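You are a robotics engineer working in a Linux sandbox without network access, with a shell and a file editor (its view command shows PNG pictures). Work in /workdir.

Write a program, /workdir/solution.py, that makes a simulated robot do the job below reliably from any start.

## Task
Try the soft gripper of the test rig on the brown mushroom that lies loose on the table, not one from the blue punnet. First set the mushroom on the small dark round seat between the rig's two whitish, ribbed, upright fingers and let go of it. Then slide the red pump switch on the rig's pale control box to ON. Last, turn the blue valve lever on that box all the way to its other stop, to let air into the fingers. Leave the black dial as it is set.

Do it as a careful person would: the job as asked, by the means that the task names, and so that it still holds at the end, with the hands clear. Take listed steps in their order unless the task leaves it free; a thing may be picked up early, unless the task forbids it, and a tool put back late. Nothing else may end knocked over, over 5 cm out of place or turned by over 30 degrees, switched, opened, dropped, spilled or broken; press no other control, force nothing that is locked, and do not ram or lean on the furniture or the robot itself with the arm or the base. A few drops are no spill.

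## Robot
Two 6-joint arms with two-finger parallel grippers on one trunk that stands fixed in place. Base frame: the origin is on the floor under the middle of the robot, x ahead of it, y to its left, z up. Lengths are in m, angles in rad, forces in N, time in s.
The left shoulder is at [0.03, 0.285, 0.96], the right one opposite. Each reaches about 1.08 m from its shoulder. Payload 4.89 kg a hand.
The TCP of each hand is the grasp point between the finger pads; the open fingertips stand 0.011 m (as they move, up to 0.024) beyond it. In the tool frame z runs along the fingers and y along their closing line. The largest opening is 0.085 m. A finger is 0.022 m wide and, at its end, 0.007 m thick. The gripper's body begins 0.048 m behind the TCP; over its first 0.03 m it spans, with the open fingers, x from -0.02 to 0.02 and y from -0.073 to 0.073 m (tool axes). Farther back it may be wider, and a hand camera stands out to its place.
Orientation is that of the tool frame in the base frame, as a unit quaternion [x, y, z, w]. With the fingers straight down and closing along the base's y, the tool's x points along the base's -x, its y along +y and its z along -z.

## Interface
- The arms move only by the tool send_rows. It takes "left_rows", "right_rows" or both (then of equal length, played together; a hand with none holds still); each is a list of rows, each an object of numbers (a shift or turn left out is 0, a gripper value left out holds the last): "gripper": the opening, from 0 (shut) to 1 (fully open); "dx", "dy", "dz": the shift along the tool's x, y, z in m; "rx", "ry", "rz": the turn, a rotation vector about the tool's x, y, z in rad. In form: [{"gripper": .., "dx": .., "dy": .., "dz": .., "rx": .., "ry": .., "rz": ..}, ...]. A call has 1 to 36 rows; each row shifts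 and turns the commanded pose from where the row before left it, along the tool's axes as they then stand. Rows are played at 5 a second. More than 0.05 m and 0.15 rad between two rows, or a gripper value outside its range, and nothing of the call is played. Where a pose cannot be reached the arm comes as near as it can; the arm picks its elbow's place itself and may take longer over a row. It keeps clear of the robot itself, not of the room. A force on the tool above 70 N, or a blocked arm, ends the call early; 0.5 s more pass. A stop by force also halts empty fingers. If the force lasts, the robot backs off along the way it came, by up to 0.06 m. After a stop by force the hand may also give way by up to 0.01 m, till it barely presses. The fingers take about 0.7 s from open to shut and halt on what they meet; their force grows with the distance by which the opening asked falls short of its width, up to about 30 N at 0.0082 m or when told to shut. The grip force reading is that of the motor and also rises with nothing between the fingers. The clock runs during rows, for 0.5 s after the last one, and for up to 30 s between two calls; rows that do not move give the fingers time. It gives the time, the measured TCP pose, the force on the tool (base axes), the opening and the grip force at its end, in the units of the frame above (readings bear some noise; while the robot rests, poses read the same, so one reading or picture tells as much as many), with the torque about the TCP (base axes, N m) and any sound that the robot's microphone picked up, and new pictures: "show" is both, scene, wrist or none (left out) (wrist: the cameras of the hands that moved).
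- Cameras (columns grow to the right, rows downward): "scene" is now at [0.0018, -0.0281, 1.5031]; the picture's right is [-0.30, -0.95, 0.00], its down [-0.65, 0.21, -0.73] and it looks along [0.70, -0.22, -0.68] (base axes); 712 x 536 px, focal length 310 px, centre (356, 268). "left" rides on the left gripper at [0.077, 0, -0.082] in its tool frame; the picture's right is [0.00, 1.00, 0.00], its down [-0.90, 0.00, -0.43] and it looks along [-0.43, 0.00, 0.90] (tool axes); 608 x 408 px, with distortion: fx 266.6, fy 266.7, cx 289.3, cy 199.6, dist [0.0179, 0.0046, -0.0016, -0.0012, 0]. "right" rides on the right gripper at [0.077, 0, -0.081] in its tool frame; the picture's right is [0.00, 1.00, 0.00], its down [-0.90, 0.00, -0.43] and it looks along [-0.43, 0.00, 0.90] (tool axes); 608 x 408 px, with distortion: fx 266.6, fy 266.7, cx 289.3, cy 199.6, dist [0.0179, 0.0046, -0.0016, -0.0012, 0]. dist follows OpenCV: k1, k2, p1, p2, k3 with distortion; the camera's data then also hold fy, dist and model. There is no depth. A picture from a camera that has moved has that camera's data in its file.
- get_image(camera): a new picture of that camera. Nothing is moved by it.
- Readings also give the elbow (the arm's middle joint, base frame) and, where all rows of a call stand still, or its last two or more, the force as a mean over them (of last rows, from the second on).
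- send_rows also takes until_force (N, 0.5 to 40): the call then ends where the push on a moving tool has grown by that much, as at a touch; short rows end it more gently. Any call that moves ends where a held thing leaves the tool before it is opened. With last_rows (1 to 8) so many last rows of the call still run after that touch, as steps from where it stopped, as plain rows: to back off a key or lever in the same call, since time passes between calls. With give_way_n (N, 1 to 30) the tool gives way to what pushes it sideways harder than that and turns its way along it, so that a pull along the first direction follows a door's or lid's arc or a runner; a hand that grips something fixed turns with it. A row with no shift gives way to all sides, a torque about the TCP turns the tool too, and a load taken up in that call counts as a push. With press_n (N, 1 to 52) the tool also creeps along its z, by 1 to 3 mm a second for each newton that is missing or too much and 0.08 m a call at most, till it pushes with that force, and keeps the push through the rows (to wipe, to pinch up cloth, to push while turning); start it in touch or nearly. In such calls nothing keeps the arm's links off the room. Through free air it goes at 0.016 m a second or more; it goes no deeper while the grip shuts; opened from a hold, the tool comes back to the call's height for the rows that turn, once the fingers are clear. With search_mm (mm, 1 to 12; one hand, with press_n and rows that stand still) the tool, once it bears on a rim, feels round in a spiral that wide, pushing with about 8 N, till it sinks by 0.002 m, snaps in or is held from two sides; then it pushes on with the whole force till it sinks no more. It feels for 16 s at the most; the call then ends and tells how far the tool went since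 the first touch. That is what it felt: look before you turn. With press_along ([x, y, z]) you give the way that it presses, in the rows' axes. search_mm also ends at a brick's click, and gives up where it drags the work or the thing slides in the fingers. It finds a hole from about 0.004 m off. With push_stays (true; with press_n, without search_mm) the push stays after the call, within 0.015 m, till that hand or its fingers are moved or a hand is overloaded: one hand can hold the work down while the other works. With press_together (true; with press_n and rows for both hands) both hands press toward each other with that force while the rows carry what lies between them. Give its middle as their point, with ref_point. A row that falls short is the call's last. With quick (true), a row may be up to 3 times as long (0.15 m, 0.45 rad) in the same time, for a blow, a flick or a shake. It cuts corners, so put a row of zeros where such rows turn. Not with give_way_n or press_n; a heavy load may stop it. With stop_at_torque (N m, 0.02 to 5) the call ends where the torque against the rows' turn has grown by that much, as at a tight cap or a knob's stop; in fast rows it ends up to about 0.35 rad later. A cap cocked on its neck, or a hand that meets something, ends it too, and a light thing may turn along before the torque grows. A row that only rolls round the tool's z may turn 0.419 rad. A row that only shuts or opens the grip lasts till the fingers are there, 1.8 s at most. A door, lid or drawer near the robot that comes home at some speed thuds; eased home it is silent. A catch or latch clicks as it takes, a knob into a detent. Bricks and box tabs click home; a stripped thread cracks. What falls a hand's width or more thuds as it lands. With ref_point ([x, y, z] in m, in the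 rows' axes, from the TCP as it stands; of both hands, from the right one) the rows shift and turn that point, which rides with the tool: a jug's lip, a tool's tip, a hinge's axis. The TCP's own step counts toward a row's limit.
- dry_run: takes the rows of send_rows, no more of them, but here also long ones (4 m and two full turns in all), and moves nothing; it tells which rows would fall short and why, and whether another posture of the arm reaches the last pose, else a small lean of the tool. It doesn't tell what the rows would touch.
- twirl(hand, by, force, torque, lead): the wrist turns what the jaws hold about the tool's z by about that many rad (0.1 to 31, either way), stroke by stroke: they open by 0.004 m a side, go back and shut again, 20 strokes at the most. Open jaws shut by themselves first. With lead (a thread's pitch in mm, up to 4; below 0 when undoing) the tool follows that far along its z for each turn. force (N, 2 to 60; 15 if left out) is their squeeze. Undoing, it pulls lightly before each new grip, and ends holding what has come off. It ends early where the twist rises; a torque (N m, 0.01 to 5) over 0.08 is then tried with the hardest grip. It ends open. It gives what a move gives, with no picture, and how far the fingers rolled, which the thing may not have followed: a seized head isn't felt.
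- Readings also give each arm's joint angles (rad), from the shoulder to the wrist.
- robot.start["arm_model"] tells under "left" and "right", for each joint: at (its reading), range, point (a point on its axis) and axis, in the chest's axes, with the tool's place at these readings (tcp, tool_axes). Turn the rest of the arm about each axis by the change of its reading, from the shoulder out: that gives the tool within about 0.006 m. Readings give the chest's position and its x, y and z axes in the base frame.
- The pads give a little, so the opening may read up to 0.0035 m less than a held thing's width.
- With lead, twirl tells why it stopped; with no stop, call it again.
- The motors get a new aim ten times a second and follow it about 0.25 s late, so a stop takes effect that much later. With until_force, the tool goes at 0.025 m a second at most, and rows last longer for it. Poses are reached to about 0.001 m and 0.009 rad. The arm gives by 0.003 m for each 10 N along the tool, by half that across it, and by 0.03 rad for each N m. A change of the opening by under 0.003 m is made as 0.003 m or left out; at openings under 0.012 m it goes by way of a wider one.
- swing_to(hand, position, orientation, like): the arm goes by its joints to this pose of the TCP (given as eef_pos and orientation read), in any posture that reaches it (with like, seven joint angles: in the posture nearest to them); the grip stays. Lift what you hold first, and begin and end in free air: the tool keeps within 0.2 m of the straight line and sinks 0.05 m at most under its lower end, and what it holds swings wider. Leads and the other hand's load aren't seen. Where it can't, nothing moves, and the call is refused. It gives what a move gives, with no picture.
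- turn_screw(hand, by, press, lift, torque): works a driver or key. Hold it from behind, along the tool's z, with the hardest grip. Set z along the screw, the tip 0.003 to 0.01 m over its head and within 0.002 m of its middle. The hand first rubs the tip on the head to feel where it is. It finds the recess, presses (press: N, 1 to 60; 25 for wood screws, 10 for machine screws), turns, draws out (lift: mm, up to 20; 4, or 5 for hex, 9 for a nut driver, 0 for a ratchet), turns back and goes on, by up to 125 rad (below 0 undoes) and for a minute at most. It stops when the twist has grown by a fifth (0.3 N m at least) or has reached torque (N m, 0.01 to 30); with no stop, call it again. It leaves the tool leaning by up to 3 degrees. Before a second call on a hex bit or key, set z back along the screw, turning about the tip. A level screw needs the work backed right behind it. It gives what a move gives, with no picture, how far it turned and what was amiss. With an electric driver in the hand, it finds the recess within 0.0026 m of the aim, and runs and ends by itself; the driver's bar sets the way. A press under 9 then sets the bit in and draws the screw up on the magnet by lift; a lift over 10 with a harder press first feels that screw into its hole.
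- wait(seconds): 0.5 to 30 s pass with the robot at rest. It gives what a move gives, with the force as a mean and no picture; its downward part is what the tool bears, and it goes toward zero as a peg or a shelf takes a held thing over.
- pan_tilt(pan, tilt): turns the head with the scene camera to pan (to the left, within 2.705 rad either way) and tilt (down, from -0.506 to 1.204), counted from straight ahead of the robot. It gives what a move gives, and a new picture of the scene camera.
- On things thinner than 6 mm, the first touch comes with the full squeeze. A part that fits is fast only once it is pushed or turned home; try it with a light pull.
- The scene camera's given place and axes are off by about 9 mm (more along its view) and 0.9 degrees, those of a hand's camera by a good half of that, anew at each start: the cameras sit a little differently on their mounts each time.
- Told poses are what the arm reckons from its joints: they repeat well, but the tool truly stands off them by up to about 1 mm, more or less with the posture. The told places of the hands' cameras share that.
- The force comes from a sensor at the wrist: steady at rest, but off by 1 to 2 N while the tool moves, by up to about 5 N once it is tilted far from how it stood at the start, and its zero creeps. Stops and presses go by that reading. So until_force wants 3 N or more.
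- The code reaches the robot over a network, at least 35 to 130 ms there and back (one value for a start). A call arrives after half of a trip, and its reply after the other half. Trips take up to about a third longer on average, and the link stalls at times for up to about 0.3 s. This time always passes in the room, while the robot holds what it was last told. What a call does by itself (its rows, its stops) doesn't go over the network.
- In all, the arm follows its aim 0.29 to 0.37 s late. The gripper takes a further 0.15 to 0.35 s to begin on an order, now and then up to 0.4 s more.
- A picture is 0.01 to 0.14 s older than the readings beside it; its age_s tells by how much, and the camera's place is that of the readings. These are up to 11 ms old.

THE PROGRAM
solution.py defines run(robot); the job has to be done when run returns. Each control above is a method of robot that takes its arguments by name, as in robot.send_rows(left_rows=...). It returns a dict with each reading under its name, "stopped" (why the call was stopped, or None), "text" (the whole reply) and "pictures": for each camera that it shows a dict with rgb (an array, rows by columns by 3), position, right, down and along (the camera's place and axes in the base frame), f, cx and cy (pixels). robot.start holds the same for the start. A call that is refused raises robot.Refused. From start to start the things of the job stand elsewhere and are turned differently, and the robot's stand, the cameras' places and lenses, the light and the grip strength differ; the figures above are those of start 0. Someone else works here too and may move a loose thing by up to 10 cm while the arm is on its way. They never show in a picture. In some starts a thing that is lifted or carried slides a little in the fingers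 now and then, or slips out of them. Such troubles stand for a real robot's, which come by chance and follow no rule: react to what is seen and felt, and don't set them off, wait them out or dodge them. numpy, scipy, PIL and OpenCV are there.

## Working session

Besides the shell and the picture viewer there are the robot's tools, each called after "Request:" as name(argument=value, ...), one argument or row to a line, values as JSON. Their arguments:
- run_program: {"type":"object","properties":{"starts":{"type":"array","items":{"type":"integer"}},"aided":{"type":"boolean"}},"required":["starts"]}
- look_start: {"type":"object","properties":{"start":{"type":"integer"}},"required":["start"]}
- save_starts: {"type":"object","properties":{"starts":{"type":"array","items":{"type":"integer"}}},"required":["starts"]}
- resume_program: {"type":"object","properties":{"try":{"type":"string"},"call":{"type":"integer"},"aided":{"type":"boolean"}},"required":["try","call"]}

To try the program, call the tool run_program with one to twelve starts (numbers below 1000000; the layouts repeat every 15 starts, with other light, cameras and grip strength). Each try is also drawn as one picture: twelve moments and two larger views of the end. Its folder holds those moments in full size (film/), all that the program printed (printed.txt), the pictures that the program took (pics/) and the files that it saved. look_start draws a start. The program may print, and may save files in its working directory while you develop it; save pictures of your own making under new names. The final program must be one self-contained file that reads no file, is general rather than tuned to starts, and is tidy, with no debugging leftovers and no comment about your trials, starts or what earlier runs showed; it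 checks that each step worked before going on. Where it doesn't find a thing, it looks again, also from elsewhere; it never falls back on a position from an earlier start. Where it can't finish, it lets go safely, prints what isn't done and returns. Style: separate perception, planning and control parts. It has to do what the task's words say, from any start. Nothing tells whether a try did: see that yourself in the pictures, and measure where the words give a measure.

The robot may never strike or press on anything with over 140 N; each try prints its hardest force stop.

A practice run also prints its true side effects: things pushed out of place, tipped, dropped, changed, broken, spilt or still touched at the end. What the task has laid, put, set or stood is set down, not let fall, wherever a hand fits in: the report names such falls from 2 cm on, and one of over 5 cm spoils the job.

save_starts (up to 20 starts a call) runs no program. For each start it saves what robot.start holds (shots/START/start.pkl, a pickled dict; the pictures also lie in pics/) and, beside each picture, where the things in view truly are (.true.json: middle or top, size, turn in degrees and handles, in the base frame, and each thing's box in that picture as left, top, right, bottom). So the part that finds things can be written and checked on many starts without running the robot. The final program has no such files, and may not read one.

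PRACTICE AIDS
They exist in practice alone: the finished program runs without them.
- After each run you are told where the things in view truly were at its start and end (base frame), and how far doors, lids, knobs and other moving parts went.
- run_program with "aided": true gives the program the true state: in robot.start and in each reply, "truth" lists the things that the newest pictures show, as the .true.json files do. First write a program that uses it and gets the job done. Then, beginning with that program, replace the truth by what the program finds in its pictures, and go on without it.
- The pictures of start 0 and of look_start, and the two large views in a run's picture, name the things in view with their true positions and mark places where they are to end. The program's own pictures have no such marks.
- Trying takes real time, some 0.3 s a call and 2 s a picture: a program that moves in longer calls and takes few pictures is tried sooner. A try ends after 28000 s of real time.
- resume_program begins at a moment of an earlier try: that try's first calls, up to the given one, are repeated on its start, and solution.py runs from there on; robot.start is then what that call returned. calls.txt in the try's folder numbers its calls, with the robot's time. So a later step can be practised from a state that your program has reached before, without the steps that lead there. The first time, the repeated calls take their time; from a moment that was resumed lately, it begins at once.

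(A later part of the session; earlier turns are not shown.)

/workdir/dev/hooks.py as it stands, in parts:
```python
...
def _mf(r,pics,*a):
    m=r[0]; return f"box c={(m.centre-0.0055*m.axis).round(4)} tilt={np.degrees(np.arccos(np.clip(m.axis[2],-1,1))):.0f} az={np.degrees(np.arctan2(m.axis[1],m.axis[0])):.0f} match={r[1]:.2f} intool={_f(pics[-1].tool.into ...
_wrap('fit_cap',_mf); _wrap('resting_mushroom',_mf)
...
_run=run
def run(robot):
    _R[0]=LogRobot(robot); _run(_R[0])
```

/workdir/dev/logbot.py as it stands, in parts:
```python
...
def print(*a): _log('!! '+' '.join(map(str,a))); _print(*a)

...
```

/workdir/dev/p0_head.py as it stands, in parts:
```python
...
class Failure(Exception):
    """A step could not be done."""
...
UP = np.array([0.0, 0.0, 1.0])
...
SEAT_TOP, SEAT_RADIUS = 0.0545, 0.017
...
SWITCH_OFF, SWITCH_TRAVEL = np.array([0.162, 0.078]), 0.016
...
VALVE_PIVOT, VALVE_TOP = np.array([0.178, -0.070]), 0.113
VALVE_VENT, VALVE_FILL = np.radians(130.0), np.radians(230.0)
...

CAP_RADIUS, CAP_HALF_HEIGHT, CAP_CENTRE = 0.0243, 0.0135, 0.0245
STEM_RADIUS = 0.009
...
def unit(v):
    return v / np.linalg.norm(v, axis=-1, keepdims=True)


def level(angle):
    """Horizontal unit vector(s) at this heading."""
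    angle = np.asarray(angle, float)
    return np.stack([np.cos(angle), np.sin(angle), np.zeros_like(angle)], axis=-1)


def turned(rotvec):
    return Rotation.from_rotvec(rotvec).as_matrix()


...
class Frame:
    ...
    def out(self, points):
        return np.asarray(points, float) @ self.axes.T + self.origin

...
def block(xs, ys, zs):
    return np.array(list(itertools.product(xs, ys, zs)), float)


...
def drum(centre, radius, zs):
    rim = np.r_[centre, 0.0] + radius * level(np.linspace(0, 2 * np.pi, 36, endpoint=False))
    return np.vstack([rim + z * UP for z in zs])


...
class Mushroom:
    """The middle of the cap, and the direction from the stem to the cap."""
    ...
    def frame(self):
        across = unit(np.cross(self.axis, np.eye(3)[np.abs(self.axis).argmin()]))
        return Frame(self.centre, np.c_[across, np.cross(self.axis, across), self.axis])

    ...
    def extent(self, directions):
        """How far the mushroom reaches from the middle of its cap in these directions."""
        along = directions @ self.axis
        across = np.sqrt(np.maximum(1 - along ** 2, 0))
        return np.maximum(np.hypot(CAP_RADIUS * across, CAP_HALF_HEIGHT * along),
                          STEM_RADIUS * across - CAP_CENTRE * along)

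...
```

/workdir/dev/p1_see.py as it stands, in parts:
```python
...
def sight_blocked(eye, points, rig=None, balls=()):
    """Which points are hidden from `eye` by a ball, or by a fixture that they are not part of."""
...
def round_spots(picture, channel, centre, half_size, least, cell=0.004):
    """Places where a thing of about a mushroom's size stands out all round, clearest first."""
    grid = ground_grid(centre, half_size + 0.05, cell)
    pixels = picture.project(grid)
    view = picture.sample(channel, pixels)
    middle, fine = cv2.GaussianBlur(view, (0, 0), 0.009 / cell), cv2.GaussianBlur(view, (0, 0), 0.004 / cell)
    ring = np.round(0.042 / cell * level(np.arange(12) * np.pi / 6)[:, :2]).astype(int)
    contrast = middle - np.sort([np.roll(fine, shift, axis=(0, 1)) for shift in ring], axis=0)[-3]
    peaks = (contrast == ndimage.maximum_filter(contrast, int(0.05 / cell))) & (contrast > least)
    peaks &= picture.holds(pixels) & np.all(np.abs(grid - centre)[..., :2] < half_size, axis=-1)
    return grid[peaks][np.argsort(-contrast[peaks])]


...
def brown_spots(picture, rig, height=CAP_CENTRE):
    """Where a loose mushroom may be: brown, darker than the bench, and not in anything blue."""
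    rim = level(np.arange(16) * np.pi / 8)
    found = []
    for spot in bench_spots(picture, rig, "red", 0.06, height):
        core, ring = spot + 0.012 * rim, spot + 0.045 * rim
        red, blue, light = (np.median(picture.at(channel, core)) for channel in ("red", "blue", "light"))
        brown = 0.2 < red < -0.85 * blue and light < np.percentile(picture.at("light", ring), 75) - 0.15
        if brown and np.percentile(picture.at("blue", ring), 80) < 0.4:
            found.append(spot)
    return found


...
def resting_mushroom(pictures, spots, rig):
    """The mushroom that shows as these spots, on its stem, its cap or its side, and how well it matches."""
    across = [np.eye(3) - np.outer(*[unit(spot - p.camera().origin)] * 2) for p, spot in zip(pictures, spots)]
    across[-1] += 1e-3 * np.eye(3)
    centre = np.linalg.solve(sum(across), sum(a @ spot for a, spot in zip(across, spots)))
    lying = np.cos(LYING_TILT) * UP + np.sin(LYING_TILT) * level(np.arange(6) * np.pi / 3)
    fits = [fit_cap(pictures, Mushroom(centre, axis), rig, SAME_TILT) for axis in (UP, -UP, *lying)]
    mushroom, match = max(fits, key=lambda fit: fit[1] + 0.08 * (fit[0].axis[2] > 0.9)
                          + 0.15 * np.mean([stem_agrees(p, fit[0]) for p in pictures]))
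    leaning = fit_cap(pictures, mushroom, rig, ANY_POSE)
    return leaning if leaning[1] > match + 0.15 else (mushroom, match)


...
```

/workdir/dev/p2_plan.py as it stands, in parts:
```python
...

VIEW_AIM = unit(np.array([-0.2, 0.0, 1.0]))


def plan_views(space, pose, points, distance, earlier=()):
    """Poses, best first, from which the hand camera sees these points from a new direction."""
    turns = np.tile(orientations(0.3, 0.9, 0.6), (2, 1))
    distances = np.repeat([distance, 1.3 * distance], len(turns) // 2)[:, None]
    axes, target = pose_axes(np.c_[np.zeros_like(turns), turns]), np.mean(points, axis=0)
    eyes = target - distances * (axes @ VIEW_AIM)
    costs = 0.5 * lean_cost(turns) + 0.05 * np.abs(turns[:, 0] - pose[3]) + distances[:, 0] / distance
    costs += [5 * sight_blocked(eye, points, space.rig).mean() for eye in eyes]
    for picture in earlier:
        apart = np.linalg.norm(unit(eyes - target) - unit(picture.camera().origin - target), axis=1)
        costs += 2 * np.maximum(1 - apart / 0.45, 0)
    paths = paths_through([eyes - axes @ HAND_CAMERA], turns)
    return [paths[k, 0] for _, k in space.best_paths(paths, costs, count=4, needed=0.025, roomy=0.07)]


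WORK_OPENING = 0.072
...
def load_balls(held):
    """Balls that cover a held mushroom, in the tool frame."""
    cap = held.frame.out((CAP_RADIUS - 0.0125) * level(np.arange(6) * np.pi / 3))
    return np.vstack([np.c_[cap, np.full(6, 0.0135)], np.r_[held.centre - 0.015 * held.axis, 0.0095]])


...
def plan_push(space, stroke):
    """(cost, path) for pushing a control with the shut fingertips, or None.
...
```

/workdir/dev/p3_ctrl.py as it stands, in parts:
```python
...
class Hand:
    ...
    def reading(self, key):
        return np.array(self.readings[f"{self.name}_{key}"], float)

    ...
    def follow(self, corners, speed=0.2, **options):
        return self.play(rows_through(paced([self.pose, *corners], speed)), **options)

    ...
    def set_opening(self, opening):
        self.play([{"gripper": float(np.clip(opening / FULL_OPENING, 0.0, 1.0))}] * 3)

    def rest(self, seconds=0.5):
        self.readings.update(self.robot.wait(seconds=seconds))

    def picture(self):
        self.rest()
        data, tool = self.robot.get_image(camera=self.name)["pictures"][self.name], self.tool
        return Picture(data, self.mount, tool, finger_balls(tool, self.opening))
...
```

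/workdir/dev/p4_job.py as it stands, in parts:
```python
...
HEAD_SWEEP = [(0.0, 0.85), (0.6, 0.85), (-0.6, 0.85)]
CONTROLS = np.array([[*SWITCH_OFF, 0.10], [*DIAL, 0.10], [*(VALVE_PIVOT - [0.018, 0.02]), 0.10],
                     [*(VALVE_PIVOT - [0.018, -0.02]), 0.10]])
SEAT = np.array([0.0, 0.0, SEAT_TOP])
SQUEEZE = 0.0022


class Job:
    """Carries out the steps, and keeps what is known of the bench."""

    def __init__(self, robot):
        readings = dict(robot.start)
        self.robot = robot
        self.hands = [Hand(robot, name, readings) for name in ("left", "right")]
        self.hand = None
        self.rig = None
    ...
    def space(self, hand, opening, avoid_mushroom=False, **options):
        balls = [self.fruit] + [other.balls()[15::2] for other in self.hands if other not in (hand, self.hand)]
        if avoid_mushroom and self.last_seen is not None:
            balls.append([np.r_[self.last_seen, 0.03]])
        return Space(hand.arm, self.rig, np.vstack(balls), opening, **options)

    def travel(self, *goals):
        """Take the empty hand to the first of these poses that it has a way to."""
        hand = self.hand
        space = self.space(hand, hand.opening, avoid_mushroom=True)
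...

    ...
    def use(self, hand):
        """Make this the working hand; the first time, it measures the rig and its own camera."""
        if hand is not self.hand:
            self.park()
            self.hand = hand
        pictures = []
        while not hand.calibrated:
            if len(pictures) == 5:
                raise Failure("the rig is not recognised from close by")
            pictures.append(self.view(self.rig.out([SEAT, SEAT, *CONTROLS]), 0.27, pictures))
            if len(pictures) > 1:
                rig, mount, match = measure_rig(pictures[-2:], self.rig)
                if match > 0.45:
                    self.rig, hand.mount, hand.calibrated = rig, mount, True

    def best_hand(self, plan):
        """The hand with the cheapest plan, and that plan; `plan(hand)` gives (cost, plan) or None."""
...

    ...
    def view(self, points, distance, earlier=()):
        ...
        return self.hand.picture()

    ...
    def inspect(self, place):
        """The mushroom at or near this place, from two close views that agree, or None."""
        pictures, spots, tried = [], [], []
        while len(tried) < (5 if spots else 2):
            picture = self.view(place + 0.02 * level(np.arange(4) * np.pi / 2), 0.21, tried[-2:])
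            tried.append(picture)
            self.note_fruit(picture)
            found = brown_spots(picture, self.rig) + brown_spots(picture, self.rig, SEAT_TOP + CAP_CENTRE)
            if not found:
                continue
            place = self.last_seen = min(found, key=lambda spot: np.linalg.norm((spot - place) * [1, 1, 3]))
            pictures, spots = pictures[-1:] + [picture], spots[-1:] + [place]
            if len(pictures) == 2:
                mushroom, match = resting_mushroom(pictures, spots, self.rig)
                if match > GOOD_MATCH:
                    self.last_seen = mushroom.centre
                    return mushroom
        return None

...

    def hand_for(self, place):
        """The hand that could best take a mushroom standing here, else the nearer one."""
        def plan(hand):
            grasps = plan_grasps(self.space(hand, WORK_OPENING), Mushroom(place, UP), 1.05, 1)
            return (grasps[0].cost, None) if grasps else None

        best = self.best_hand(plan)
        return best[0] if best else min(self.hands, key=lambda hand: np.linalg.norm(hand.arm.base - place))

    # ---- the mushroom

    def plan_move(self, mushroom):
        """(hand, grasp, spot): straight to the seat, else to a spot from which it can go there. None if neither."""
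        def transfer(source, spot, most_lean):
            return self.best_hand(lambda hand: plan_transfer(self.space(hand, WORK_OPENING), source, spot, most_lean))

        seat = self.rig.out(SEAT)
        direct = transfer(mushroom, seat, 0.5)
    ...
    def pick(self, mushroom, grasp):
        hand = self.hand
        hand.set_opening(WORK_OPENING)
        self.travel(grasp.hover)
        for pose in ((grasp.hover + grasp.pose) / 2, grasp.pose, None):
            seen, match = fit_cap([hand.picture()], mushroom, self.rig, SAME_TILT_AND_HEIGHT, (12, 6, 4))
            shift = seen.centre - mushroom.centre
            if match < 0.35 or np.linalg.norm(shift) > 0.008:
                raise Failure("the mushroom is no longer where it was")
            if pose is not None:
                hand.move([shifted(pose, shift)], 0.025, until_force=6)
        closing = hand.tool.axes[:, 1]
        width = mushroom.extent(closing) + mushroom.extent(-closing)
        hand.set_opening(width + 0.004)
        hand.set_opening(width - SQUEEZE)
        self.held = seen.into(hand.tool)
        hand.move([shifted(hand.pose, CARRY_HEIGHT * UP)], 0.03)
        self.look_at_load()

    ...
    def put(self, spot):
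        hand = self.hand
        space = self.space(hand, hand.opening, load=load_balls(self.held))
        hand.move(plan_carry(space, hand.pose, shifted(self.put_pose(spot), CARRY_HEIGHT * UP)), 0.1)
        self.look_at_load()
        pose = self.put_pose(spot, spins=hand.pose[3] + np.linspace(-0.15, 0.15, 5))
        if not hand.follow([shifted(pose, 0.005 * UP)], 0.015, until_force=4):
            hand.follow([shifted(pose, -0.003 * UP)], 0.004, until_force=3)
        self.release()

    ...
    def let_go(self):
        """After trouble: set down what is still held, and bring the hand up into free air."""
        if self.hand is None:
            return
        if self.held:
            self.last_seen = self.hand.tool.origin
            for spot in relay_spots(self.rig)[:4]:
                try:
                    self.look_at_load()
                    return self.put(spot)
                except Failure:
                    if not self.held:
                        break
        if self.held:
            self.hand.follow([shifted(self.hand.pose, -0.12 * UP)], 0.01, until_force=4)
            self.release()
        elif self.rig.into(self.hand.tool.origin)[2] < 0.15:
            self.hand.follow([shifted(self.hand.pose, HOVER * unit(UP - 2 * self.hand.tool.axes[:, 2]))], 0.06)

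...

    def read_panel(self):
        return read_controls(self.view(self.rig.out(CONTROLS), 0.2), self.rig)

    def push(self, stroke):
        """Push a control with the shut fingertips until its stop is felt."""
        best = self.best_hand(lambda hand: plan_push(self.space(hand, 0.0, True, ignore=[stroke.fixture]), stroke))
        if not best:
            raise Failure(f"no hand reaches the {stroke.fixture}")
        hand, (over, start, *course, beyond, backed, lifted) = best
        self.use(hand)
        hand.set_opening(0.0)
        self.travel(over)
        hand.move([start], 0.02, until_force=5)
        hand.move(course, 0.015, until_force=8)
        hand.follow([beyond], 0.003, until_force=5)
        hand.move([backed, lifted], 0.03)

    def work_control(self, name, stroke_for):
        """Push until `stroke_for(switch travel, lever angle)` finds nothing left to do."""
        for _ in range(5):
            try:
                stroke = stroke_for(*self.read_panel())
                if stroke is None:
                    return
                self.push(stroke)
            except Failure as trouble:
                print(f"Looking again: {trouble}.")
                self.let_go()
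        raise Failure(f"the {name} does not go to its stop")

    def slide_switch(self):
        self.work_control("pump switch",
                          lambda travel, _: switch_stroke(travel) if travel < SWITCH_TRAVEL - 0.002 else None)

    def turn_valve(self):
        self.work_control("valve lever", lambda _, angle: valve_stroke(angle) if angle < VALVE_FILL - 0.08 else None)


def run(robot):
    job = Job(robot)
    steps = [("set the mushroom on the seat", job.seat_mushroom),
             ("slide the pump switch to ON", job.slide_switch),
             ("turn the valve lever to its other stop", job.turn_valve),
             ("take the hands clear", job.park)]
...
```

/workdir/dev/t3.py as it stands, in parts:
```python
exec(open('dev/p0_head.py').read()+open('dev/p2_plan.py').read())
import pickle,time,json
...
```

```bash
cd /workdir && python3 - <<'E'
s=open('dev/p0_head.py').read()
s=s.replace("0.0243, 0.0135, 0.0245","0.0238, 0.0157, 0.0228")
open('dev/p0_head.py','w').write(s)
s=open('dev/p2_plan.py').read()
s=s.replace("VIEW_AIM = unit(np.array([-0.2, 0.0, 1.0]))\n","""# The part of a hand camera's picture that the fingers leave free, as slopes x/z and y/z in the tool frame.
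VIEW_MIDDLE, VIEW_HALF = np.array([-0.22, 0.0]), np.array([0.33, 0.75])
""")
s=s.replace("    eyes = target - distances * (axes @ VIEW_AIM)\n","""    eyes = target - distances * (axes @ unit(np.r_[VIEW_MIDDLE, 1.0]))
    sights = (points - eyes[:, None]) @ axes
    outside = np.maximum(np.abs(sights[..., :2] / sights[..., 2:] - VIEW_MIDDLE) - VIEW_HALF, 0).max(axis=(1, 2))
""")
s=s.replace("    costs += [5 * sight_blocked(eye, points, space.rig).mean() for eye in eyes]\n","    costs += 5 * (outside + [sight_blocked(eye, points, space.rig).mean() for eye in eyes])\n")
s=s.replace("""    cap = held.frame.out((CAP_RADIUS - 0.0125) * level(np.arange(6) * np.pi / 3))
    return np.vstack([np.c_[cap, np.full(6, 0.0135)], np.r_[held.centre - 0.015 * held.axis, 0.0095]])
""","""    cap = held.frame.out((CAP_RADIUS - CAP_HALF_HEIGHT) * circle(6))
    stem = held.centre + (STEM_RADIUS - CAP_CENTRE) * held.axis
    return np.vstack([np.c_[cap, np.full(6, CAP_HALF_HEIGHT)], np.r_[stem, STEM_RADIUS]])
""")
open('dev/p2_plan.py','w').write(s)
s=open('dev/p0_head.py').read()
s=s.replace('''def turned(rotvec):''','''def circle(count):
    return level(np.arange(count) * 2 * np.pi / count)


def turned(rotvec):''').replace("level(np.linspace(0, 2 * np.pi, 36, endpoint=False))","circle(36)")
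open('dev/p0_head.py','w').write(s)
s=open('dev/p1_see.py').read()
s=s.replace("level(np.arange(12) * np.pi / 6)","circle(12)").replace("level(np.arange(16) * np.pi / 8)","circle(16)").replace("level(np.arange(6) * np.pi / 3)","circle(6)")
open('dev/p1_see.py','w').write(s)
s=open('dev/p3_ctrl.py').read()
s=s.replace('''    def rest(self, seconds=0.5):
        self.readings.update(self.robot.wait(seconds=seconds))

    def picture(self):
        self.rest()
''','''    def grip_gently(self, width):
        """Shut on a soft thing of about this width with a few newtons."""
        self.set_opening(width + 0.003)
        for squeeze in (0.004, 0.007):
            self.set_opening(width - squeeze)
            self.rest()
            if self.reading("grip_force") > 1.8:
                return
        self.set_opening(WORK_OPENING)
        raise Failure("the fingers met nothing")

    def rest(self):
        self.readings.update(self.robot.wait(seconds=0.5))

    def picture(self):
        self.rest()
''')
open('dev/p3_ctrl.py','w').write(s)
s=open('dev/p4_job.py').read()
a=s.index('CONTROLS = '); b=s.index('class Job')
s=s[:a]+'''SEAT = np.array([0.0, 0.0, SEAT_TOP])
SWITCH_AREA = block(SWITCH_OFF[0] + [-0.008, 0.024], SWITCH_OFF[1] + [-0.01, 0.01], [0.1])
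VALVE_AREA = np.r_[VALVE_PIVOT, 0.1] + 0.034 * level(np.linspace(VALVE_VENT, VALVE_FILL, 4))
RIG_AREA = np.vstack([SEAT + SEAT_RADIUS * circle(8), SWITCH_AREA, VALVE_AREA])


'''+s[b:]
s=s.replace("SWITCH_OFF[0] + [-0.008, 0.024], SWITCH_OFF[1] + [-0.01, 0.01]","SWITCH_OFF[0] + [-0.007, 0.023], SWITCH_OFF[1] + [-0.008, 0.008]")
s=s.replace("self.rig.out([SEAT, SEAT, *CONTROLS])","self.rig.out(RIG_AREA)").replace("level(np.arange(4) * np.pi / 2)","circle(4)")
a=s.index('    def hand_for'); b=s.index('    # ---- the mushroom')
s=s[:a]+'''    def hand_for(self, place):
        """The hand that would take a mushroom standing here, else the nearer one."""
        move = self.plan_move(Mushroom(place, UP))
        return move[0] if move else min(self.hands, key=lambda hand: np.linalg.norm(hand.arm.base - place))

'''+s[b:]
s=s.replace('''        width = mushroom.extent(closing) + mushroom.extent(-closing)
        hand.set_opening(width + 0.004)
        hand.set_opening(width - SQUEEZE)
''','''        hand.grip_gently(mushroom.extent(closing) + mushroom.extent(-closing))
''').replace("0.015, until_force=4)","0.01, until_force=4)")
a=s.index('    def read_panel'); b=s.index('def run(robot)')
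s=s[:a]+'''    def push(self, stroke):
        """Push a control with the shut fingertips; returns whether its stop was felt."""
        best = self.best_hand(lambda hand: plan_push(self.space(hand, 0.0, True, ignore=[stroke.fixture]), stroke))
        if not best:
            raise Failure(f"no hand reaches the {stroke.fixture}")
        hand, (over, start, *course, beyond, backed, lifted) = best
        self.use(hand)
        hand.set_opening(0.0)
        self.travel(over)
        hand.move([start], 0.02, until_force=5)
        felt = hand.follow(course, 0.015, until_force=7) or hand.follow([beyond], 0.003, until_force=5)
        hand.move([backed, lifted] if np.linalg.norm((hand.pose - beyond)[:3]) < 0.012 else [hand.pose + over - start], 0.03)
        return bool(felt)

    def work_control(self, stroke_from, read, area, setting, stop):
        """Push a control from `setting` until its stop is both felt and seen to be reached."""
        tolerance = 0.15 * (stop - setting)
        for _ in range(4):
            try:
                felt = self.push(stroke_from(setting))
            except Failure as trouble:
                print(f"Looking again: {trouble}.")
                self.let_go()
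                felt = False
            pictures = []
            while len(pictures) < 3:
                pictures.append(self.view(self.rig.out(area), 0.18, pictures))
                seen, match = read(pictures[-1], self.rig)
                if match > 0.4:
                    if felt and stop - seen < tolerance:
                        return
                    setting = seen
                    break
        raise Failure(f"the {stroke_from(setting).fixture} does not go to its stop")

    def slide_switch(self):
        self.work_control(switch_stroke, read_switch, SWITCH_AREA, 0.0, SWITCH_TRAVEL)

    def turn_valve(self):
        self.work_control(valve_stroke, read_valve, VALVE_AREA, VALVE_VENT, VALVE_FILL)


'''+s[b:]
open('dev/p4_job.py','w').write(s)
s=open('dev/hooks.py').read().replace("0.0055*m.axis","0.0038*m.axis"); open('dev/hooks.py','w').write(s)
E
sh dev/build.sh; python3 dev/t10.py | cut -c1-200 | sed -n '1p;2p;8p;14p'
cat > dev/sm.py <<'E'
import sys,re,glob
for d in sys.argv[1:]:
  for f in sorted(glob.glob(f'runs/{d}*/log.txt')):
    print('==',f)
    for l in open(f):
        l=l.rstrip()
        if l.startswith(('>> fruit','>> brown','>> search')) or 'get_image' in l: continue
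        if l.startswith('  #'):
            if ' | ' not in l: continue
            l=l.replace('send_rows ','').replace("'",'').replace('the force on the tool changed by as much as was asked','FORCE').split('; the commanded')[0].replace('until_force','uf')
            if l.endswith('heard: click'): continue
        print(re.sub(r' \(\d+\.\ds\)','',l)[:230])
E
```

```text
1415 ../solution.py
 0 | l - s:0.63 [ 0.75  0.   -0.15] v:0.80 [-3.15  0.    0.  ] 3.2s | r D 0.50 [0.1 0.3 0.1] s:0.49 [0.75 0.   0.  ] v:0.85 [3.   0.   0.15] 3.7s
 1 | l D 0.13 [-1.1 -0.1  0. ] s:0.65 [ 0.    0.15 -0.15] v:1.27 [ 2.1  -0.45 -0.3 ] 1.5s | r - s:2.08 [-0.15  0.75 -0.6 ] v:- 4.4s
 7 | l D 0.12 [-1.3  0.   0. ] s:0.72 [ 0.    0.3  -0.15] v:1.45 [ 2.1 -0.6 -0.3] 1.3s | r - s:1.24 [-0.15  0.75 -0.45] v:- 4.8s
13 | l - s:0.49 [0.75 0.   0.  ] v:0.80 [-3.15  0.    0.  ] 2.7s | r R 1.64 [-2.4 -0.8  0.1] s:0.49 [0.75 0.   0.  ] v:0.79 [3. 0. 0.] 2.9s
```

Request:
run_program(
  starts=[13,7,3,10],
  aided=true,
)

```text
start 13: the program ran to its end; ended at 182 s after 101 calls; force stops 0; side effects: none; picture: runs/008_start13/film.png
truly, at the start (base frame, m): brown mushroom middle [1.023, 0.027, 0.819], turned -4.0 degrees; seat between the soft fingers top [0.668, 0.032, 0.853], turned 135.0 degrees; air pump switch middle [0.609, -0.138, 0.897], slid to 0.0 (shut 0.0, open 0.016); air valve middle [0.505, -0.046, 0.901], turned to -50.0 degrees (shut -50.0, open 50.0); tester lever middle [0.578, 0.268, 1.122], turned to -0.0 degrees (shut 0.0, open 90.0); finger rig plug middle [0.37, 0.052, 0.915], turned 135.0 degrees; force gauge middle [0.678, 0.296, 1.042], slid to -0.0 (shut 0.0, open 0.065); pressure regulator middle [0.553, -0.091, 0.898], turned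 to 120.0 degrees (shut 0.0, open 270.0); right soft finger tip middle [0.636, 0.064, 0.908], turned to -0.0 degrees (shut 0.0, open 40.0); right soft finger upper link middle [0.635, 0.065, 0.885], turned to -0.1 degrees (shut 0.0, open 40.0); right soft finger lower link middle [0.635, 0.065, 0.862], turned to -0.1 degrees (shut 0.0, open 40.0); finger rig cord middle [0.426, 0.056, 0.818]; left soft finger tip middle [0.701, -0.001, 0.908], turned to -0.0 degrees (shut 0.0, open 40.0); right soft finger root middle [0.635, 0.065, 0.839], turned to -0.2 degrees (shut 0.0, open 40.0); air hose middle [0.587, 0.014, 0.821]; left soft finger upper link middle [0.701, -0.001, 0.885], turned to -0.1 degrees (shut 0.0, open 40.0)
truly, at the end (base frame, m): brown mushroom middle [0.669, 0.035, 0.873], turned 25.0 degrees; seat between the soft fingers top [0.668, 0.032, 0.853], turned 135.0 degrees; air pump switch middle [0.598, -0.149, 0.897], slid to 0.016 (shut 0.0, open 0.016); air valve middle [0.492, -0.032, 0.901], turned to 50.0 degrees (shut -50.0, open 50.0); tester lever middle [0.578, 0.268, 1.122], turned to -0.0 degrees (shut 0.0, open 90.0)
truly, parts that move: air pump switch slides from 0 (shut) to 16 (open) mm: 0 at the start, 0 to 16 on the way, 16 at the end; air valve turns from -50 (shut) to 50 (open) degrees: -50 at the start, -50 to 50 on the way, 50 at the end; tester lever turns from 0 (shut) to 90 (open) degrees: -0 at the start, -0 to -0 on the way, -0 at the end; force gauge slides from 0 (shut) to 65 (open) mm: -0 at the start, -0 to -0 on the way, -0 at the end; pressure regulator turns from 0 (shut) to 270 (open) degrees: 120 at the start, 120 to 120 on the way, 120 at the end; right soft finger tip turns from 0 (shut) to 40 (open)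 degrees: -0 at the start, -0 to 12.8 on the way, 12.8 at the end; right soft finger upper link turns from 0 (shut) to 40 (open) degrees: -0.1 at the start, -0.1 to 11.7 on the way, 11.7 at the end; right soft finger lower link turns from 0 (shut) to 40 (open) degrees: -0.1 at the start, -0.1 to 9.7 on the way, 9.7 at the end
Looking again: the mushroom cannot be set down as it is held.
Done: the mushroom is on the seat, the pump is on and the valve is open.

start 7: the program ran to its end; ended at 623 s after 316 calls; force stops 0; side effects: none; picture: runs/008_start7/film.png
truly, at the start (base frame, m): brown mushroom middle [0.525, 0.136, 0.819], turned 119.0 degrees; seat between the soft fingers top [0.705, -0.15, 0.853], turned -90.0 degrees; air pump switch middle [0.867, -0.072, 0.897], slid to 0.0 (shut 0.0, open 0.016); air valve middle [0.875, -0.211, 0.901], turned to -50.0 degrees (shut -50.0, open 50.0); force gauge middle [0.511, -0.33, 1.042], slid to -0.0 (shut 0.0, open 0.065); tester lever middle [0.601, -0.381, 1.122], turned to -0.0 degrees (shut 0.0, open 90.0); gauge power key middle [0.478, -0.314, 0.995], slid to -0.0 (shut 0.0, open 0.002); gauge zero key middle [0.478, -0.346, 0.995], slid to -0.0 (shut 0.0, open 0.002); right soft finger tip middle [0.705, -0.196, 0.908], turned to -0.0 degrees (shut 0.0, open 40.0)
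truly, at the end (base frame, m): brown mushroom middle [0.59, -0.149, 0.819], turned -177.0 degrees; seat between the soft fingers top [0.705, -0.15, 0.853], turned -90.0 degrees; air pump switch middle [0.867, -0.072, 0.897], slid to 0.0 (shut 0.0, open 0.016); air valve middle [0.875, -0.211, 0.901], turned to -50.0 degrees (shut -50.0, open 50.0); tester lever middle [0.601, -0.381, 1.122], turned to -0.0 degrees (shut 0.0, open 90.0); force gauge middle [0.511, -0.33, 1.042], slid to -0.0 (shut 0.0, open 0.065); gauge zero key middle [0.478, -0.346, 0.995], slid to -0.0 (shut 0.0, open 0.002); gauge power key middle [0.478, -0.314, 0.995], slid to -0.0 (shut 0.0, open 0.002)
truly, parts that move: air pump switch slides from 0 (shut) to 16 (open) mm: 0 at the start, 0 to 0 on the way, 0 at the end; air valve turns from -50 (shut) to 50 (open) degrees: -50 at the start, -50 to -50 on the way, -50 at the end; force gauge slides from 0 (shut) to 65 (open) mm: -0 at the start, -0 to -0 on the way, -0 at the end; tester lever turns from 0 (shut) to 90 (open) degrees: -0 at the start, -0 to -0 on the way, -0 at the end; gauge power key slides from 0 (shut) to 2 (open) mm: -0 at the start, -0 to -0 on the way, -0 at the end; gauge zero key slides from 0 (shut) to 2 (open) mm: -0 at the start, -0 to -0 on the way, -0 at the end; right soft finger tip turns from 0 (shut) to 40 (open) degrees: -0 at the start, -0 to -0 on the way, -0 at the end; left soft finger tip turns from 0 (shut) to 40 (open) degrees: -0 at the start, -0 to -0 on the way, -0 at the end
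Looking again: the left hand did not get there (stopped in row 13 (left hand): the held thing left the tool; the commanded pose is now the measured one).
Looking again: the mushroom is no longer where it was.
Looking again: the mushroom is no longer where it was.
Looking again: the left hand did not get there (stopped in row 16 (left hand): the held thing left the tool; the commanded pose is now the measured one).
Looking again: the mushroom cannot be set down as it is held.
Looking again: the left hand did not get there (stopped in row 16 (left hand): the held thing left the tool; the commanded pose is now the measured one).
Looking again: the left hand did not get there (stopped in row 36 (left hand): the held thing left the tool; the commanded pose is now the measured one).
Stopped: the loose mushroom was not found, or could not be brought to the seat. Not done: set the mushroom on the seat; slide the pump switch to ON; turn the valve lever to its other stop; take the hands clear.

start 3: the program ran to its end; ended at 273 s after 139 calls; force stops 0; side effects: none; picture: runs/008_start3/film.png
truly, at the start (base frame, m): brown mushroom middle [0.773, 0.302, 0.819], turned -151.0 degrees; seat between the soft fingers top [0.675, -0.18, 0.853], turned -135.0 degrees; air pump switch middle [0.845, -0.24, 0.897], slid to 0.0 (shut 0.0, open 0.016); air valve middle [0.753, -0.343, 0.901], turned to -50.0 degrees (shut -50.0, open 50.0); tester lever middle [0.439, -0.27, 1.122], turned to -0.0 degrees (shut 0.0, open 90.0); force gauge middle [0.411, -0.171, 1.042], slid to -0.0 (shut 0.0, open 0.065); gauge power key middle [0.399, -0.136, 0.995], slid to -0.0 (shut 0.0, open 0.002); gauge zero key middle [0.376, -0.158, 0.995], slid to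 -0.0 (shut 0.0, open 0.002); finger rig plug middle [0.655, -0.478, 0.915], turned -135.0 degrees; finger rig cord middle [0.652, -0.422, 0.818]; right soft finger tip middle [0.643, -0.213, 0.908], turned to -0.0 degrees (shut 0.0, open 40.0)
truly, at the end (base frame, m): brown mushroom middle [0.678, -0.183, 0.873], turned -36.0 degrees; seat between the soft fingers top [0.675, -0.18, 0.853], turned -135.0 degrees; air pump switch middle [0.856, -0.251, 0.897], slid to 0.016 (shut 0.0, open 0.016); air valve middle [0.739, -0.357, 0.901], turned to 50.0 degrees (shut -50.0, open 50.0); tester lever middle [0.439, -0.27, 1.122], turned to -0.0 degrees (shut 0.0, open 90.0)
truly, parts that move: air pump switch slides from 0 (shut) to 16 (open) mm: 0 at the start, 0 to 16 on the way, 16 at the end; air valve turns from -50 (shut) to 50 (open) degrees: -50 at the start, -50 to 50 on the way, 50 at the end; tester lever turns from 0 (shut) to 90 (open) degrees: -0 at the start, -0 to -0 on the way, -0 at the end; force gauge slides from 0 (shut) to 65 (open) mm: -0 at the start, -0 to -0 on the way, -0 at the end; gauge power key slides from 0 (shut) to 2 (open) mm: -0 at the start, -0 to -0 on the way, -0 at the end; gauge zero key slides from 0 (shut) to 2 (open) mm: -0 at the start, -0 to -0 on the way, -0 at the end; right soft finger tip turns from 0 (shut) to 40 (open) degrees: -0 at the start, -0 to 12.8 on the way, 12.8 at the end; left soft finger tip turns from 0 (shut) to 40 (open) degrees: -0 at the start, -0 to 12.8 on the way, 12.8 at the end
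Looking again: the left hand did not get there (stopped in row 7 (left hand): the held thing left the tool; the commanded pose is now the measured one).
Looking again: the mushroom cannot be set down as it is held.
Done: the mushroom is on the seat, the pump is on and the valve is open.

start 10: the program ran to its end; ended at 148 s after 65 calls; force stops 0; side effects: none; picture: runs/008_start10/film.png
truly, at the start (base frame, m): brown mushroom middle [0.334, 0.505, 0.819], turned 71.0 degrees; seat between the soft fingers top [0.655, -0.15, 0.853], turned -90.0 degrees; air pump switch middle [0.817, -0.072, 0.897], slid to 0.0 (shut 0.0, open 0.016); air valve middle [0.825, -0.211, 0.901], turned to -50.0 degrees (shut -50.0, open 50.0); tester lever middle [0.551, -0.381, 1.122], turned to -0.0 degrees (shut 0.0, open 90.0); force gauge middle [0.461, -0.33, 1.042], slid to -0.0 (shut 0.0, open 0.065); gauge power key middle [0.428, -0.314, 0.995], slid to -0.0 (shut 0.0, open 0.002); gauge zero key middle [0.428, -0.346, 0.995], slid to -0.0 (shut 0.0, open 0.002); right soft finger tip middle [0.655, -0.196, 0.908], turned to -0.0 degrees (shut 0.0, open 40.0); right soft finger upper link middle [0.655, -0.197, 0.885], turned to -0.1 degrees (shut 0.0, open 40.0); left soft finger tip middle [0.655, -0.104, 0.908], turned to -0.0 degrees (shut 0.0, open 40.0); right soft finger lower link middle [0.655, -0.197, 0.862], turned to -0.1 degrees (shut 0.0, open 40.0); left soft finger upper link middle [0.655, -0.103, 0.885], turned to -0.1 degrees (shut 0.0, open 40.0); right soft finger root middle [0.655, -0.197, 0.839], turned to -0.2 degrees (shut 0.0, open 40.0); left soft finger lower link middle [0.655, -0.103, 0.862], turned to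 -0.1 degrees (shut 0.0, open 40.0); left soft finger root middle [0.655, -0.103, 0.839], turned to -0.2 degrees (shut 0.0, open 40.0)
truly, at the end (base frame, m): brown mushroom middle [0.654, -0.151, 0.873], turned 138.0 degrees; seat between the soft fingers top [0.655, -0.15, 0.853], turned -90.0 degrees; air pump switch middle [0.833, -0.072, 0.897], slid to 0.016 (shut 0.0, open 0.016); air valve middle [0.825, -0.23, 0.901], turned to 50.0 degrees (shut -50.0, open 50.0); tester lever middle [0.551, -0.381, 1.122], turned to -0.0 degrees (shut 0.0, open 90.0); force gauge middle [0.461, -0.33, 1.042], slid to -0.0 (shut 0.0, open 0.065); gauge zero key middle [0.428, -0.346, 0.995], slid to -0.0 (shut 0.0, open 0.002); gauge power key middle [0.428, -0.314, 0.995], slid to -0.0 (shut 0.0, open 0.002)
truly, parts that move: air pump switch slides from 0 (shut) to 16 (open) mm: 0 at the start, 0 to 16 on the way, 16 at the end; air valve turns from -50 (shut) to 50 (open) degrees: -50 at the start, -50 to 50 on the way, 50 at the end; tester lever turns from 0 (shut) to 90 (open) degrees: -0 at the start, -0 to -0 on the way, -0 at the end; force gauge slides from 0 (shut) to 65 (open) mm: -0 at the start, -0 to -0 on the way, -0 at the end; gauge power key slides from 0 (shut) to 2 (open) mm: -0 at the start, -0 to -0 on the way, -0 at the end; gauge zero key slides from 0 (shut) to 2 (open) mm: -0 at the start, -0 to -0 on the way, -0 at the end; right soft finger tip turns from 0 (shut) to 40 (open) degrees: -0 at the start, -0 to 12.8 on the way, 12.8 at the end; right soft finger upper link turns from 0 (shut) to 40 (open) degrees: -0.1 at the start, -0.1 to 11.6 on the way, 11.6 at the end
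Done: the mushroom is on the seat, the pump is on and the valve is open.
```

```bash
cd /workdir; python3 dev/sm.py 008_start7 | sed 's/>> //; s/box c=//' | cut -c1-175
```

```text
== runs/008_start7/log.txt
measure_rig [ 0.7054 -0.1505  0.8005] -0.25 err [0.4 -0.5 0.5] -0.25 mount [4.9 -1.4 -2.6 -3.5 0.5 5.7] match 0.81
resting_mushroom [0.5256 0.1356 0.8186] tilt=0 az=84 match=0.92 intool=[33.3 3.2 125.5] true c=[0.525, 0.136, 0.819] tilt=0
fit_cap [0.5248 0.1351 0.8187] tilt=0 az=97 match=0.71 intool=[-0.0 -1.5 64.9] true c=[0.525, 0.136, 0.819] tilt=0
fit_cap [0.5248 0.1349 0.8189] tilt=0 az=103 match=0.63 intool=[-0.8 -0.1 34.6] true c=[0.525, 0.136, 0.819] tilt=0
fit_cap [0.5248 0.1359 0.819 ] tilt=1 az=95 match=0.55 intool=[1.3 0.5 5.2] true c=[0.525, 0.136, 0.819] tilt=0
fit_cap [0.5256 0.1322 0.8314] tilt=18 az=108 match=0.96 intool=[-1.3 -0.1 9.3] true c=[0.525, 0.136, 0.835] tilt=0
  #33 {left_rows: 13} t=72.5 p=[0.6974, -0.1495, 0.9024] F=[0.3, -0.1, -0.6] w=0.0433 g=0.2 | stopped in row 13 (left hand): the held thing left the tool
!! Looking again: the left hand did not get there (stopped in row 13 (left hand): the held thing left the tool; the commanded pose is now the measured one).
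fit_cap [ 0.6916 -0.1542  0.8895] tilt=0 az=-165 match=0.02 intool=[1.6 6.2 9.9] true c=[0.595, -0.066, 0.819] tilt=176
resting_mushroom [ 0.5956 -0.0666  0.8115] tilt=0 az=89 match=0.88 intool=[55.6 7.0 185.4] true c=[0.595, -0.066, 0.819] tilt=176
fit_cap [ 0.5944 -0.0661  0.8117] tilt=0 az=104 match=0.88 intool=[1.4 -0.2 65.0] true c=[0.595, -0.066, 0.819] tilt=176
fit_cap [ 0.5942 -0.0657  0.8117] tilt=0 az=67 match=0.83 intool=[0.4 0.0 35.1] true c=[0.595, -0.066, 0.819] tilt=176
fit_cap [ 0.5941 -0.0659  0.8115] tilt=0 az=20 match=0.72 intool=[-0.3 0.0 5.2] true c=[0.595, -0.066, 0.819] tilt=176
fit_cap [ 0.5962 -0.0677  0.8227] tilt=3 az=172 match=0.79 intool=[-2.8 -0.6 9.9] true c=[0.594, -0.066, 0.834] tilt=176
fit_cap [ 0.7051 -0.1491  0.8874] tilt=8 az=-103 match=0.72 intool=[-3.6 -0.5 12.5] true c=[0.704, -0.152, 0.901] tilt=178
resting_mushroom [ 0.7051 -0.1542  0.8652] tilt=0 az=-169 match=0.84 intool=[43.7 2.0 132.9] true c=[0.705, -0.154, 0.873] tilt=179
fit_cap [ 0.7047 -0.1549  0.8652] tilt=0 az=-168 match=0.90 intool=[1.5 -0.7 65.3] true c=[0.705, -0.154, 0.873] tilt=179
fit_cap [ 0.7049 -0.1556  0.8652] tilt=0 az=-167 match=0.77 intool=[0.2 -0.3 35.8] true c=[0.705, -0.154, 0.873] tilt=179
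fit_cap [ 0.7047 -0.1565  0.8652] tilt=0 az=-174 match=0.96 intool=[-0.5 0.3 5.5] true c=[0.705, -0.154, 0.873] tilt=179
fit_cap [ 0.7055 -0.159   0.8777] tilt=2 az=-149 match=0.65 intool=[-2.9 1.5 9.5] true c=[0.704, -0.154, 0.888] tilt=179
fit_cap [ 0.7048 -0.1467  0.8925] tilt=7 az=156 match=0.69 intool=[0.7 -0.0 7.0] true c=[0.705, -0.145, 0.901] tilt=177
resting_mushroom [ 0.7064 -0.15    0.8653] tilt=0 az=137 match=0.91 intool=[37.2 11.9 131.4] true c=[0.706, -0.15, 0.873] tilt=177
fit_cap [ 0.7063 -0.1503  0.8653] tilt=0 az=160 match=0.94 intool=[0.4 -0.5 65.0] true c=[0.706, -0.15, 0.873] tilt=177
fit_cap [ 0.7067 -0.1504  0.8653] tilt=0 az=160 match=0.90 intool=[0.3 0.7 35.3] true c=[0.706, -0.15, 0.873] tilt=177
fit_cap [ 0.7065 -0.1509  0.8652] tilt=0 az=162 match=0.56 intool=[-0.3 -0.3 5.3] true c=[0.706, -0.15, 0.873] tilt=177
fit_cap [ 0.707  -0.155   0.8755] tilt=5 az=121 match=0.67 intool=[-4.3 0.4 10.9] true c=[0.707, -0.15, 0.888] tilt=177
fit_cap [ 0.7045 -0.1535  0.8916] tilt=14 az=-48 match=0.66 intool=[-0.4 -0.7 9.9] true c=[0.704, -0.155, 0.903] tilt=174
resting_mushroom [ 0.7029 -0.1536  0.8655] tilt=0 az=62 match=0.86 intool=[44.6 9.6 128.2] true c=[0.703, -0.152, 0.873] tilt=171
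fit_cap [ 0.7025 -0.1536  0.8655] tilt=0 az=72 match=0.86 intool=[1.5 -0.7 65.7] true c=[0.703, -0.152, 0.873] tilt=171
fit_cap [ 0.7024 -0.1533  0.8654] tilt=0 az=66 match=0.83 intool=[1.8 0.2 35.1] true c=[0.703, -0.152, 0.873] tilt=171
fit_cap [ 0.7029 -0.1536  0.8655] tilt=0 az=62 match=0.00 intool=[-0.3 0.5 6.2] true c=[0.703, -0.152, 0.873] tilt=171
!! Looking again: the mushroom is no longer where it was.
measure_rig [ 0.7067 -0.1502  0.802 ] -0.17 err [1.7 -0.2 2.0] -0.17 mount [4.2 -0.7 1.0 -6.5 5.8 -3.5] match 0.74
resting_mushroom [ 0.7039 -0.1521  0.8672] tilt=0 az=84 match=0.91 intool=[38.6 2.5 131.1] true c=[0.703, -0.152, 0.873] tilt=171
fit_cap [ 0.7026 -0.1526  0.8672] tilt=0 az=103 match=0.87 intool=[-0.9 -3.6 64.8] true c=[0.703, -0.152, 0.873] tilt=171
fit_cap [ 0.7024 -0.1521  0.8671] tilt=0 az=96 match=0.81 intool=[1.6 -0.5 35.7] true c=[0.703, -0.152, 0.873] tilt=171
fit_cap [ 0.7039 -0.1521  0.8672] tilt=0 az=84 match=0.00 intool=[0.1 1.7 5.3] true c=[0.703, -0.152, 0.873] tilt=171
!! Looking again: the mushroom is no longer where it was.
resting_mushroom [ 0.7034 -0.1534  0.8649] tilt=0 az=68 match=0.84 intool=[34.9 -14.9 133.2] true c=[0.703, -0.152, 0.873] tilt=171
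fit_cap [ 0.7028 -0.1534  0.8648] tilt=0 az=70 match=0.86 intool=[0.3 -1.7 69.5] true c=[0.703, -0.152, 0.873] tilt=171
fit_cap [ 0.7027 -0.1533  0.8648] tilt=0 az=82 match=0.80 intool=[0.2 -1.2 39.1] true c=[0.703, -0.152, 0.873] tilt=171
fit_cap [ 0.7029 -0.1533  0.8649] tilt=0 az=75 match=0.73 intool=[0.2 -0.2 9.1] true c=[0.703, -0.152, 0.873] tilt=171
fit_cap [ 0.703  -0.1565  0.8768] tilt=18 az=90 match=0.72 intool=[-2.0 -0.4 13.0] true c=[0.703, -0.152, 0.888] tilt=171
  #226 {left_rows: 36} t=464.1 p=[0.4185, -0.1766, 0.934] F=[-0.3, -0.8, -0.1] w=0.0428 g=0.1 | heard: thud | stopped in row 16 (left hand): the held thing left the tool
!! Looking again: the left hand did not get there (stopped in row 16 (left hand): the held thing left the tool; the commanded pose is now the measured one).
fit_cap [ 0.4141 -0.1695  0.9288] tilt=21 az=85 match=0.18 intool=[8.8 -3.6 1.5] true c=[0.459, -0.188, 0.819] tilt=176
resting_mushroom [ 0.4591 -0.1882  0.8119] tilt=0 az=50 match=0.91 intool=[37.1 34.7 186.9] true c=[0.459, -0.188, 0.819] tilt=176
fit_cap [ 0.4589 -0.1878  0.8118] tilt=0 az=45 match=0.79 intool=[2.4 1.3 70.0] true c=[0.459, -0.188, 0.819] tilt=176
fit_cap [ 0.4591 -0.1877  0.8118] tilt=0 az=43 match=0.73 intool=[0.4 1.1 39.8] true c=[0.459, -0.188, 0.819] tilt=176
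fit_cap [ 0.4586 -0.1866  0.8118] tilt=0 az=62 match=0.66 intool=[1.4 0.2 9.9] true c=[0.459, -0.188, 0.819] tilt=176
fit_cap [ 0.4605 -0.1932  0.8223] tilt=13 az=85 match=0.78 intool=[-3.8 -0.7 15.5] true c=[0.459, -0.188, 0.834] tilt=176
fit_cap [ 0.7068 -0.1519  0.888 ] tilt=8 az=125 match=0.74 intool=[-6.4 -0.5 18.5] true c=[0.708, -0.147, 0.904] tilt=170
!! Looking again: the mushroom cannot be set down as it is held.
fit_cap [ 0.7068 -0.1525  0.8874] tilt=10 az=122 match=0.73 intool=[-6.9 -0.5 19.2] true c=[0.708, -0.147, 0.904] tilt=170
fit_cap [ 0.5881 -0.0878  0.8399] tilt=8 az=-91 match=0.77 intool=[-5.0 -0.2 16.7] true c=[0.59, -0.086, 0.854] tilt=167
resting_mushroom [ 0.5925 -0.0826  0.8118] tilt=0 az=32 match=0.86 intool=[27.7 -8.5 133.7] true c=[0.592, -0.082, 0.819] tilt=176
fit_cap [ 0.5908 -0.0825  0.8118] tilt=0 az=25 match=0.90 intool=[3.8 -2.9 69.7] true c=[0.592, -0.082, 0.819] tilt=176
fit_cap [ 0.5909 -0.082   0.8119] tilt=0 az=37 match=0.86 intool=[0.5 -0.4 40.3] true c=[0.592, -0.082, 0.819] tilt=176
fit_cap [ 0.5907 -0.0816  0.8117] tilt=0 az=-11 match=0.79 intool=[0.3 0.1 10.0] true c=[0.592, -0.082, 0.819] tilt=176
fit_cap [ 0.5959 -0.0856  0.8224] tilt=5 az=135 match=0.84 intool=[-4.6 -0.4 16.2] true c=[0.593, -0.082, 0.835] tilt=176
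  #287 {left_rows: 20} t=572.6 p=[0.635, -0.1407, 0.9532] F=[-0.9, -2.0, -0.5] w=0.0424 g=0.1 | heard: thud | stopped in row 16 (left hand): the held thing left the tool
!! Looking again: the left hand did not get there (stopped in row 16 (left hand): the held thing left the tool; the commanded pose is now the measured one).
fit_cap [ 0.6488 -0.1526  0.9435] tilt=6 az=41 match=0.15 intool=[-13.5 10.9 7.5] true c=[0.591, -0.139, 0.819] tilt=166
resting_mushroom [ 0.5915 -0.1393  0.8135] tilt=0 az=121 match=0.79 intool=[36.6 -13.4 129.9] true c=[0.591, -0.139, 0.819] tilt=166
fit_cap [ 0.5911 -0.139   0.8138] tilt=0 az=127 match=0.81 intool=[-0.2 0.2 64.2] true c=[0.591, -0.139, 0.819] tilt=166
fit_cap [ 0.5904 -0.1385  0.8139] tilt=1 az=126 match=0.83 intool=[0.7 -0.3 35.0] true c=[0.591, -0.139, 0.819] tilt=166
fit_cap [ 0.5896 -0.1377  0.8137] tilt=1 az=142 match=0.68 intool=[2.1 0.0 5.2] true c=[0.591, -0.139, 0.819] tilt=166
fit_cap [ 0.5933 -0.1407  0.8244] tilt=16 az=169 match=0.90 intool=[-2.4 -0.5 10.2] true c=[0.591, -0.139, 0.834] tilt=166
  #312 {left_rows: 36} t=613.5 p=[0.6473, -0.1481, 0.9284] F=[-0.5, -1.3, -0.2] w=0.0437 g=0.2 | heard: thud | stopped in row 36 (left hand): the held thing left the tool
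!! Looking again: the left hand did not get there (stopped in row 36 (left hand): the held thing left the tool; the commanded pose is now the measured one).
fit_cap [ 0.6486 -0.1465  0.9071] tilt=0 az=-79 match=0.05 intool=[-5.3 1.7 16.5] true c=[0.59, -0.149, 0.819] tilt=166
!! Stopped: the loose mushroom was not found, or could not be brought to the seat. Not done: set the mushroom on the seat; slide the pump switch to ON; turn the valve lever to
```

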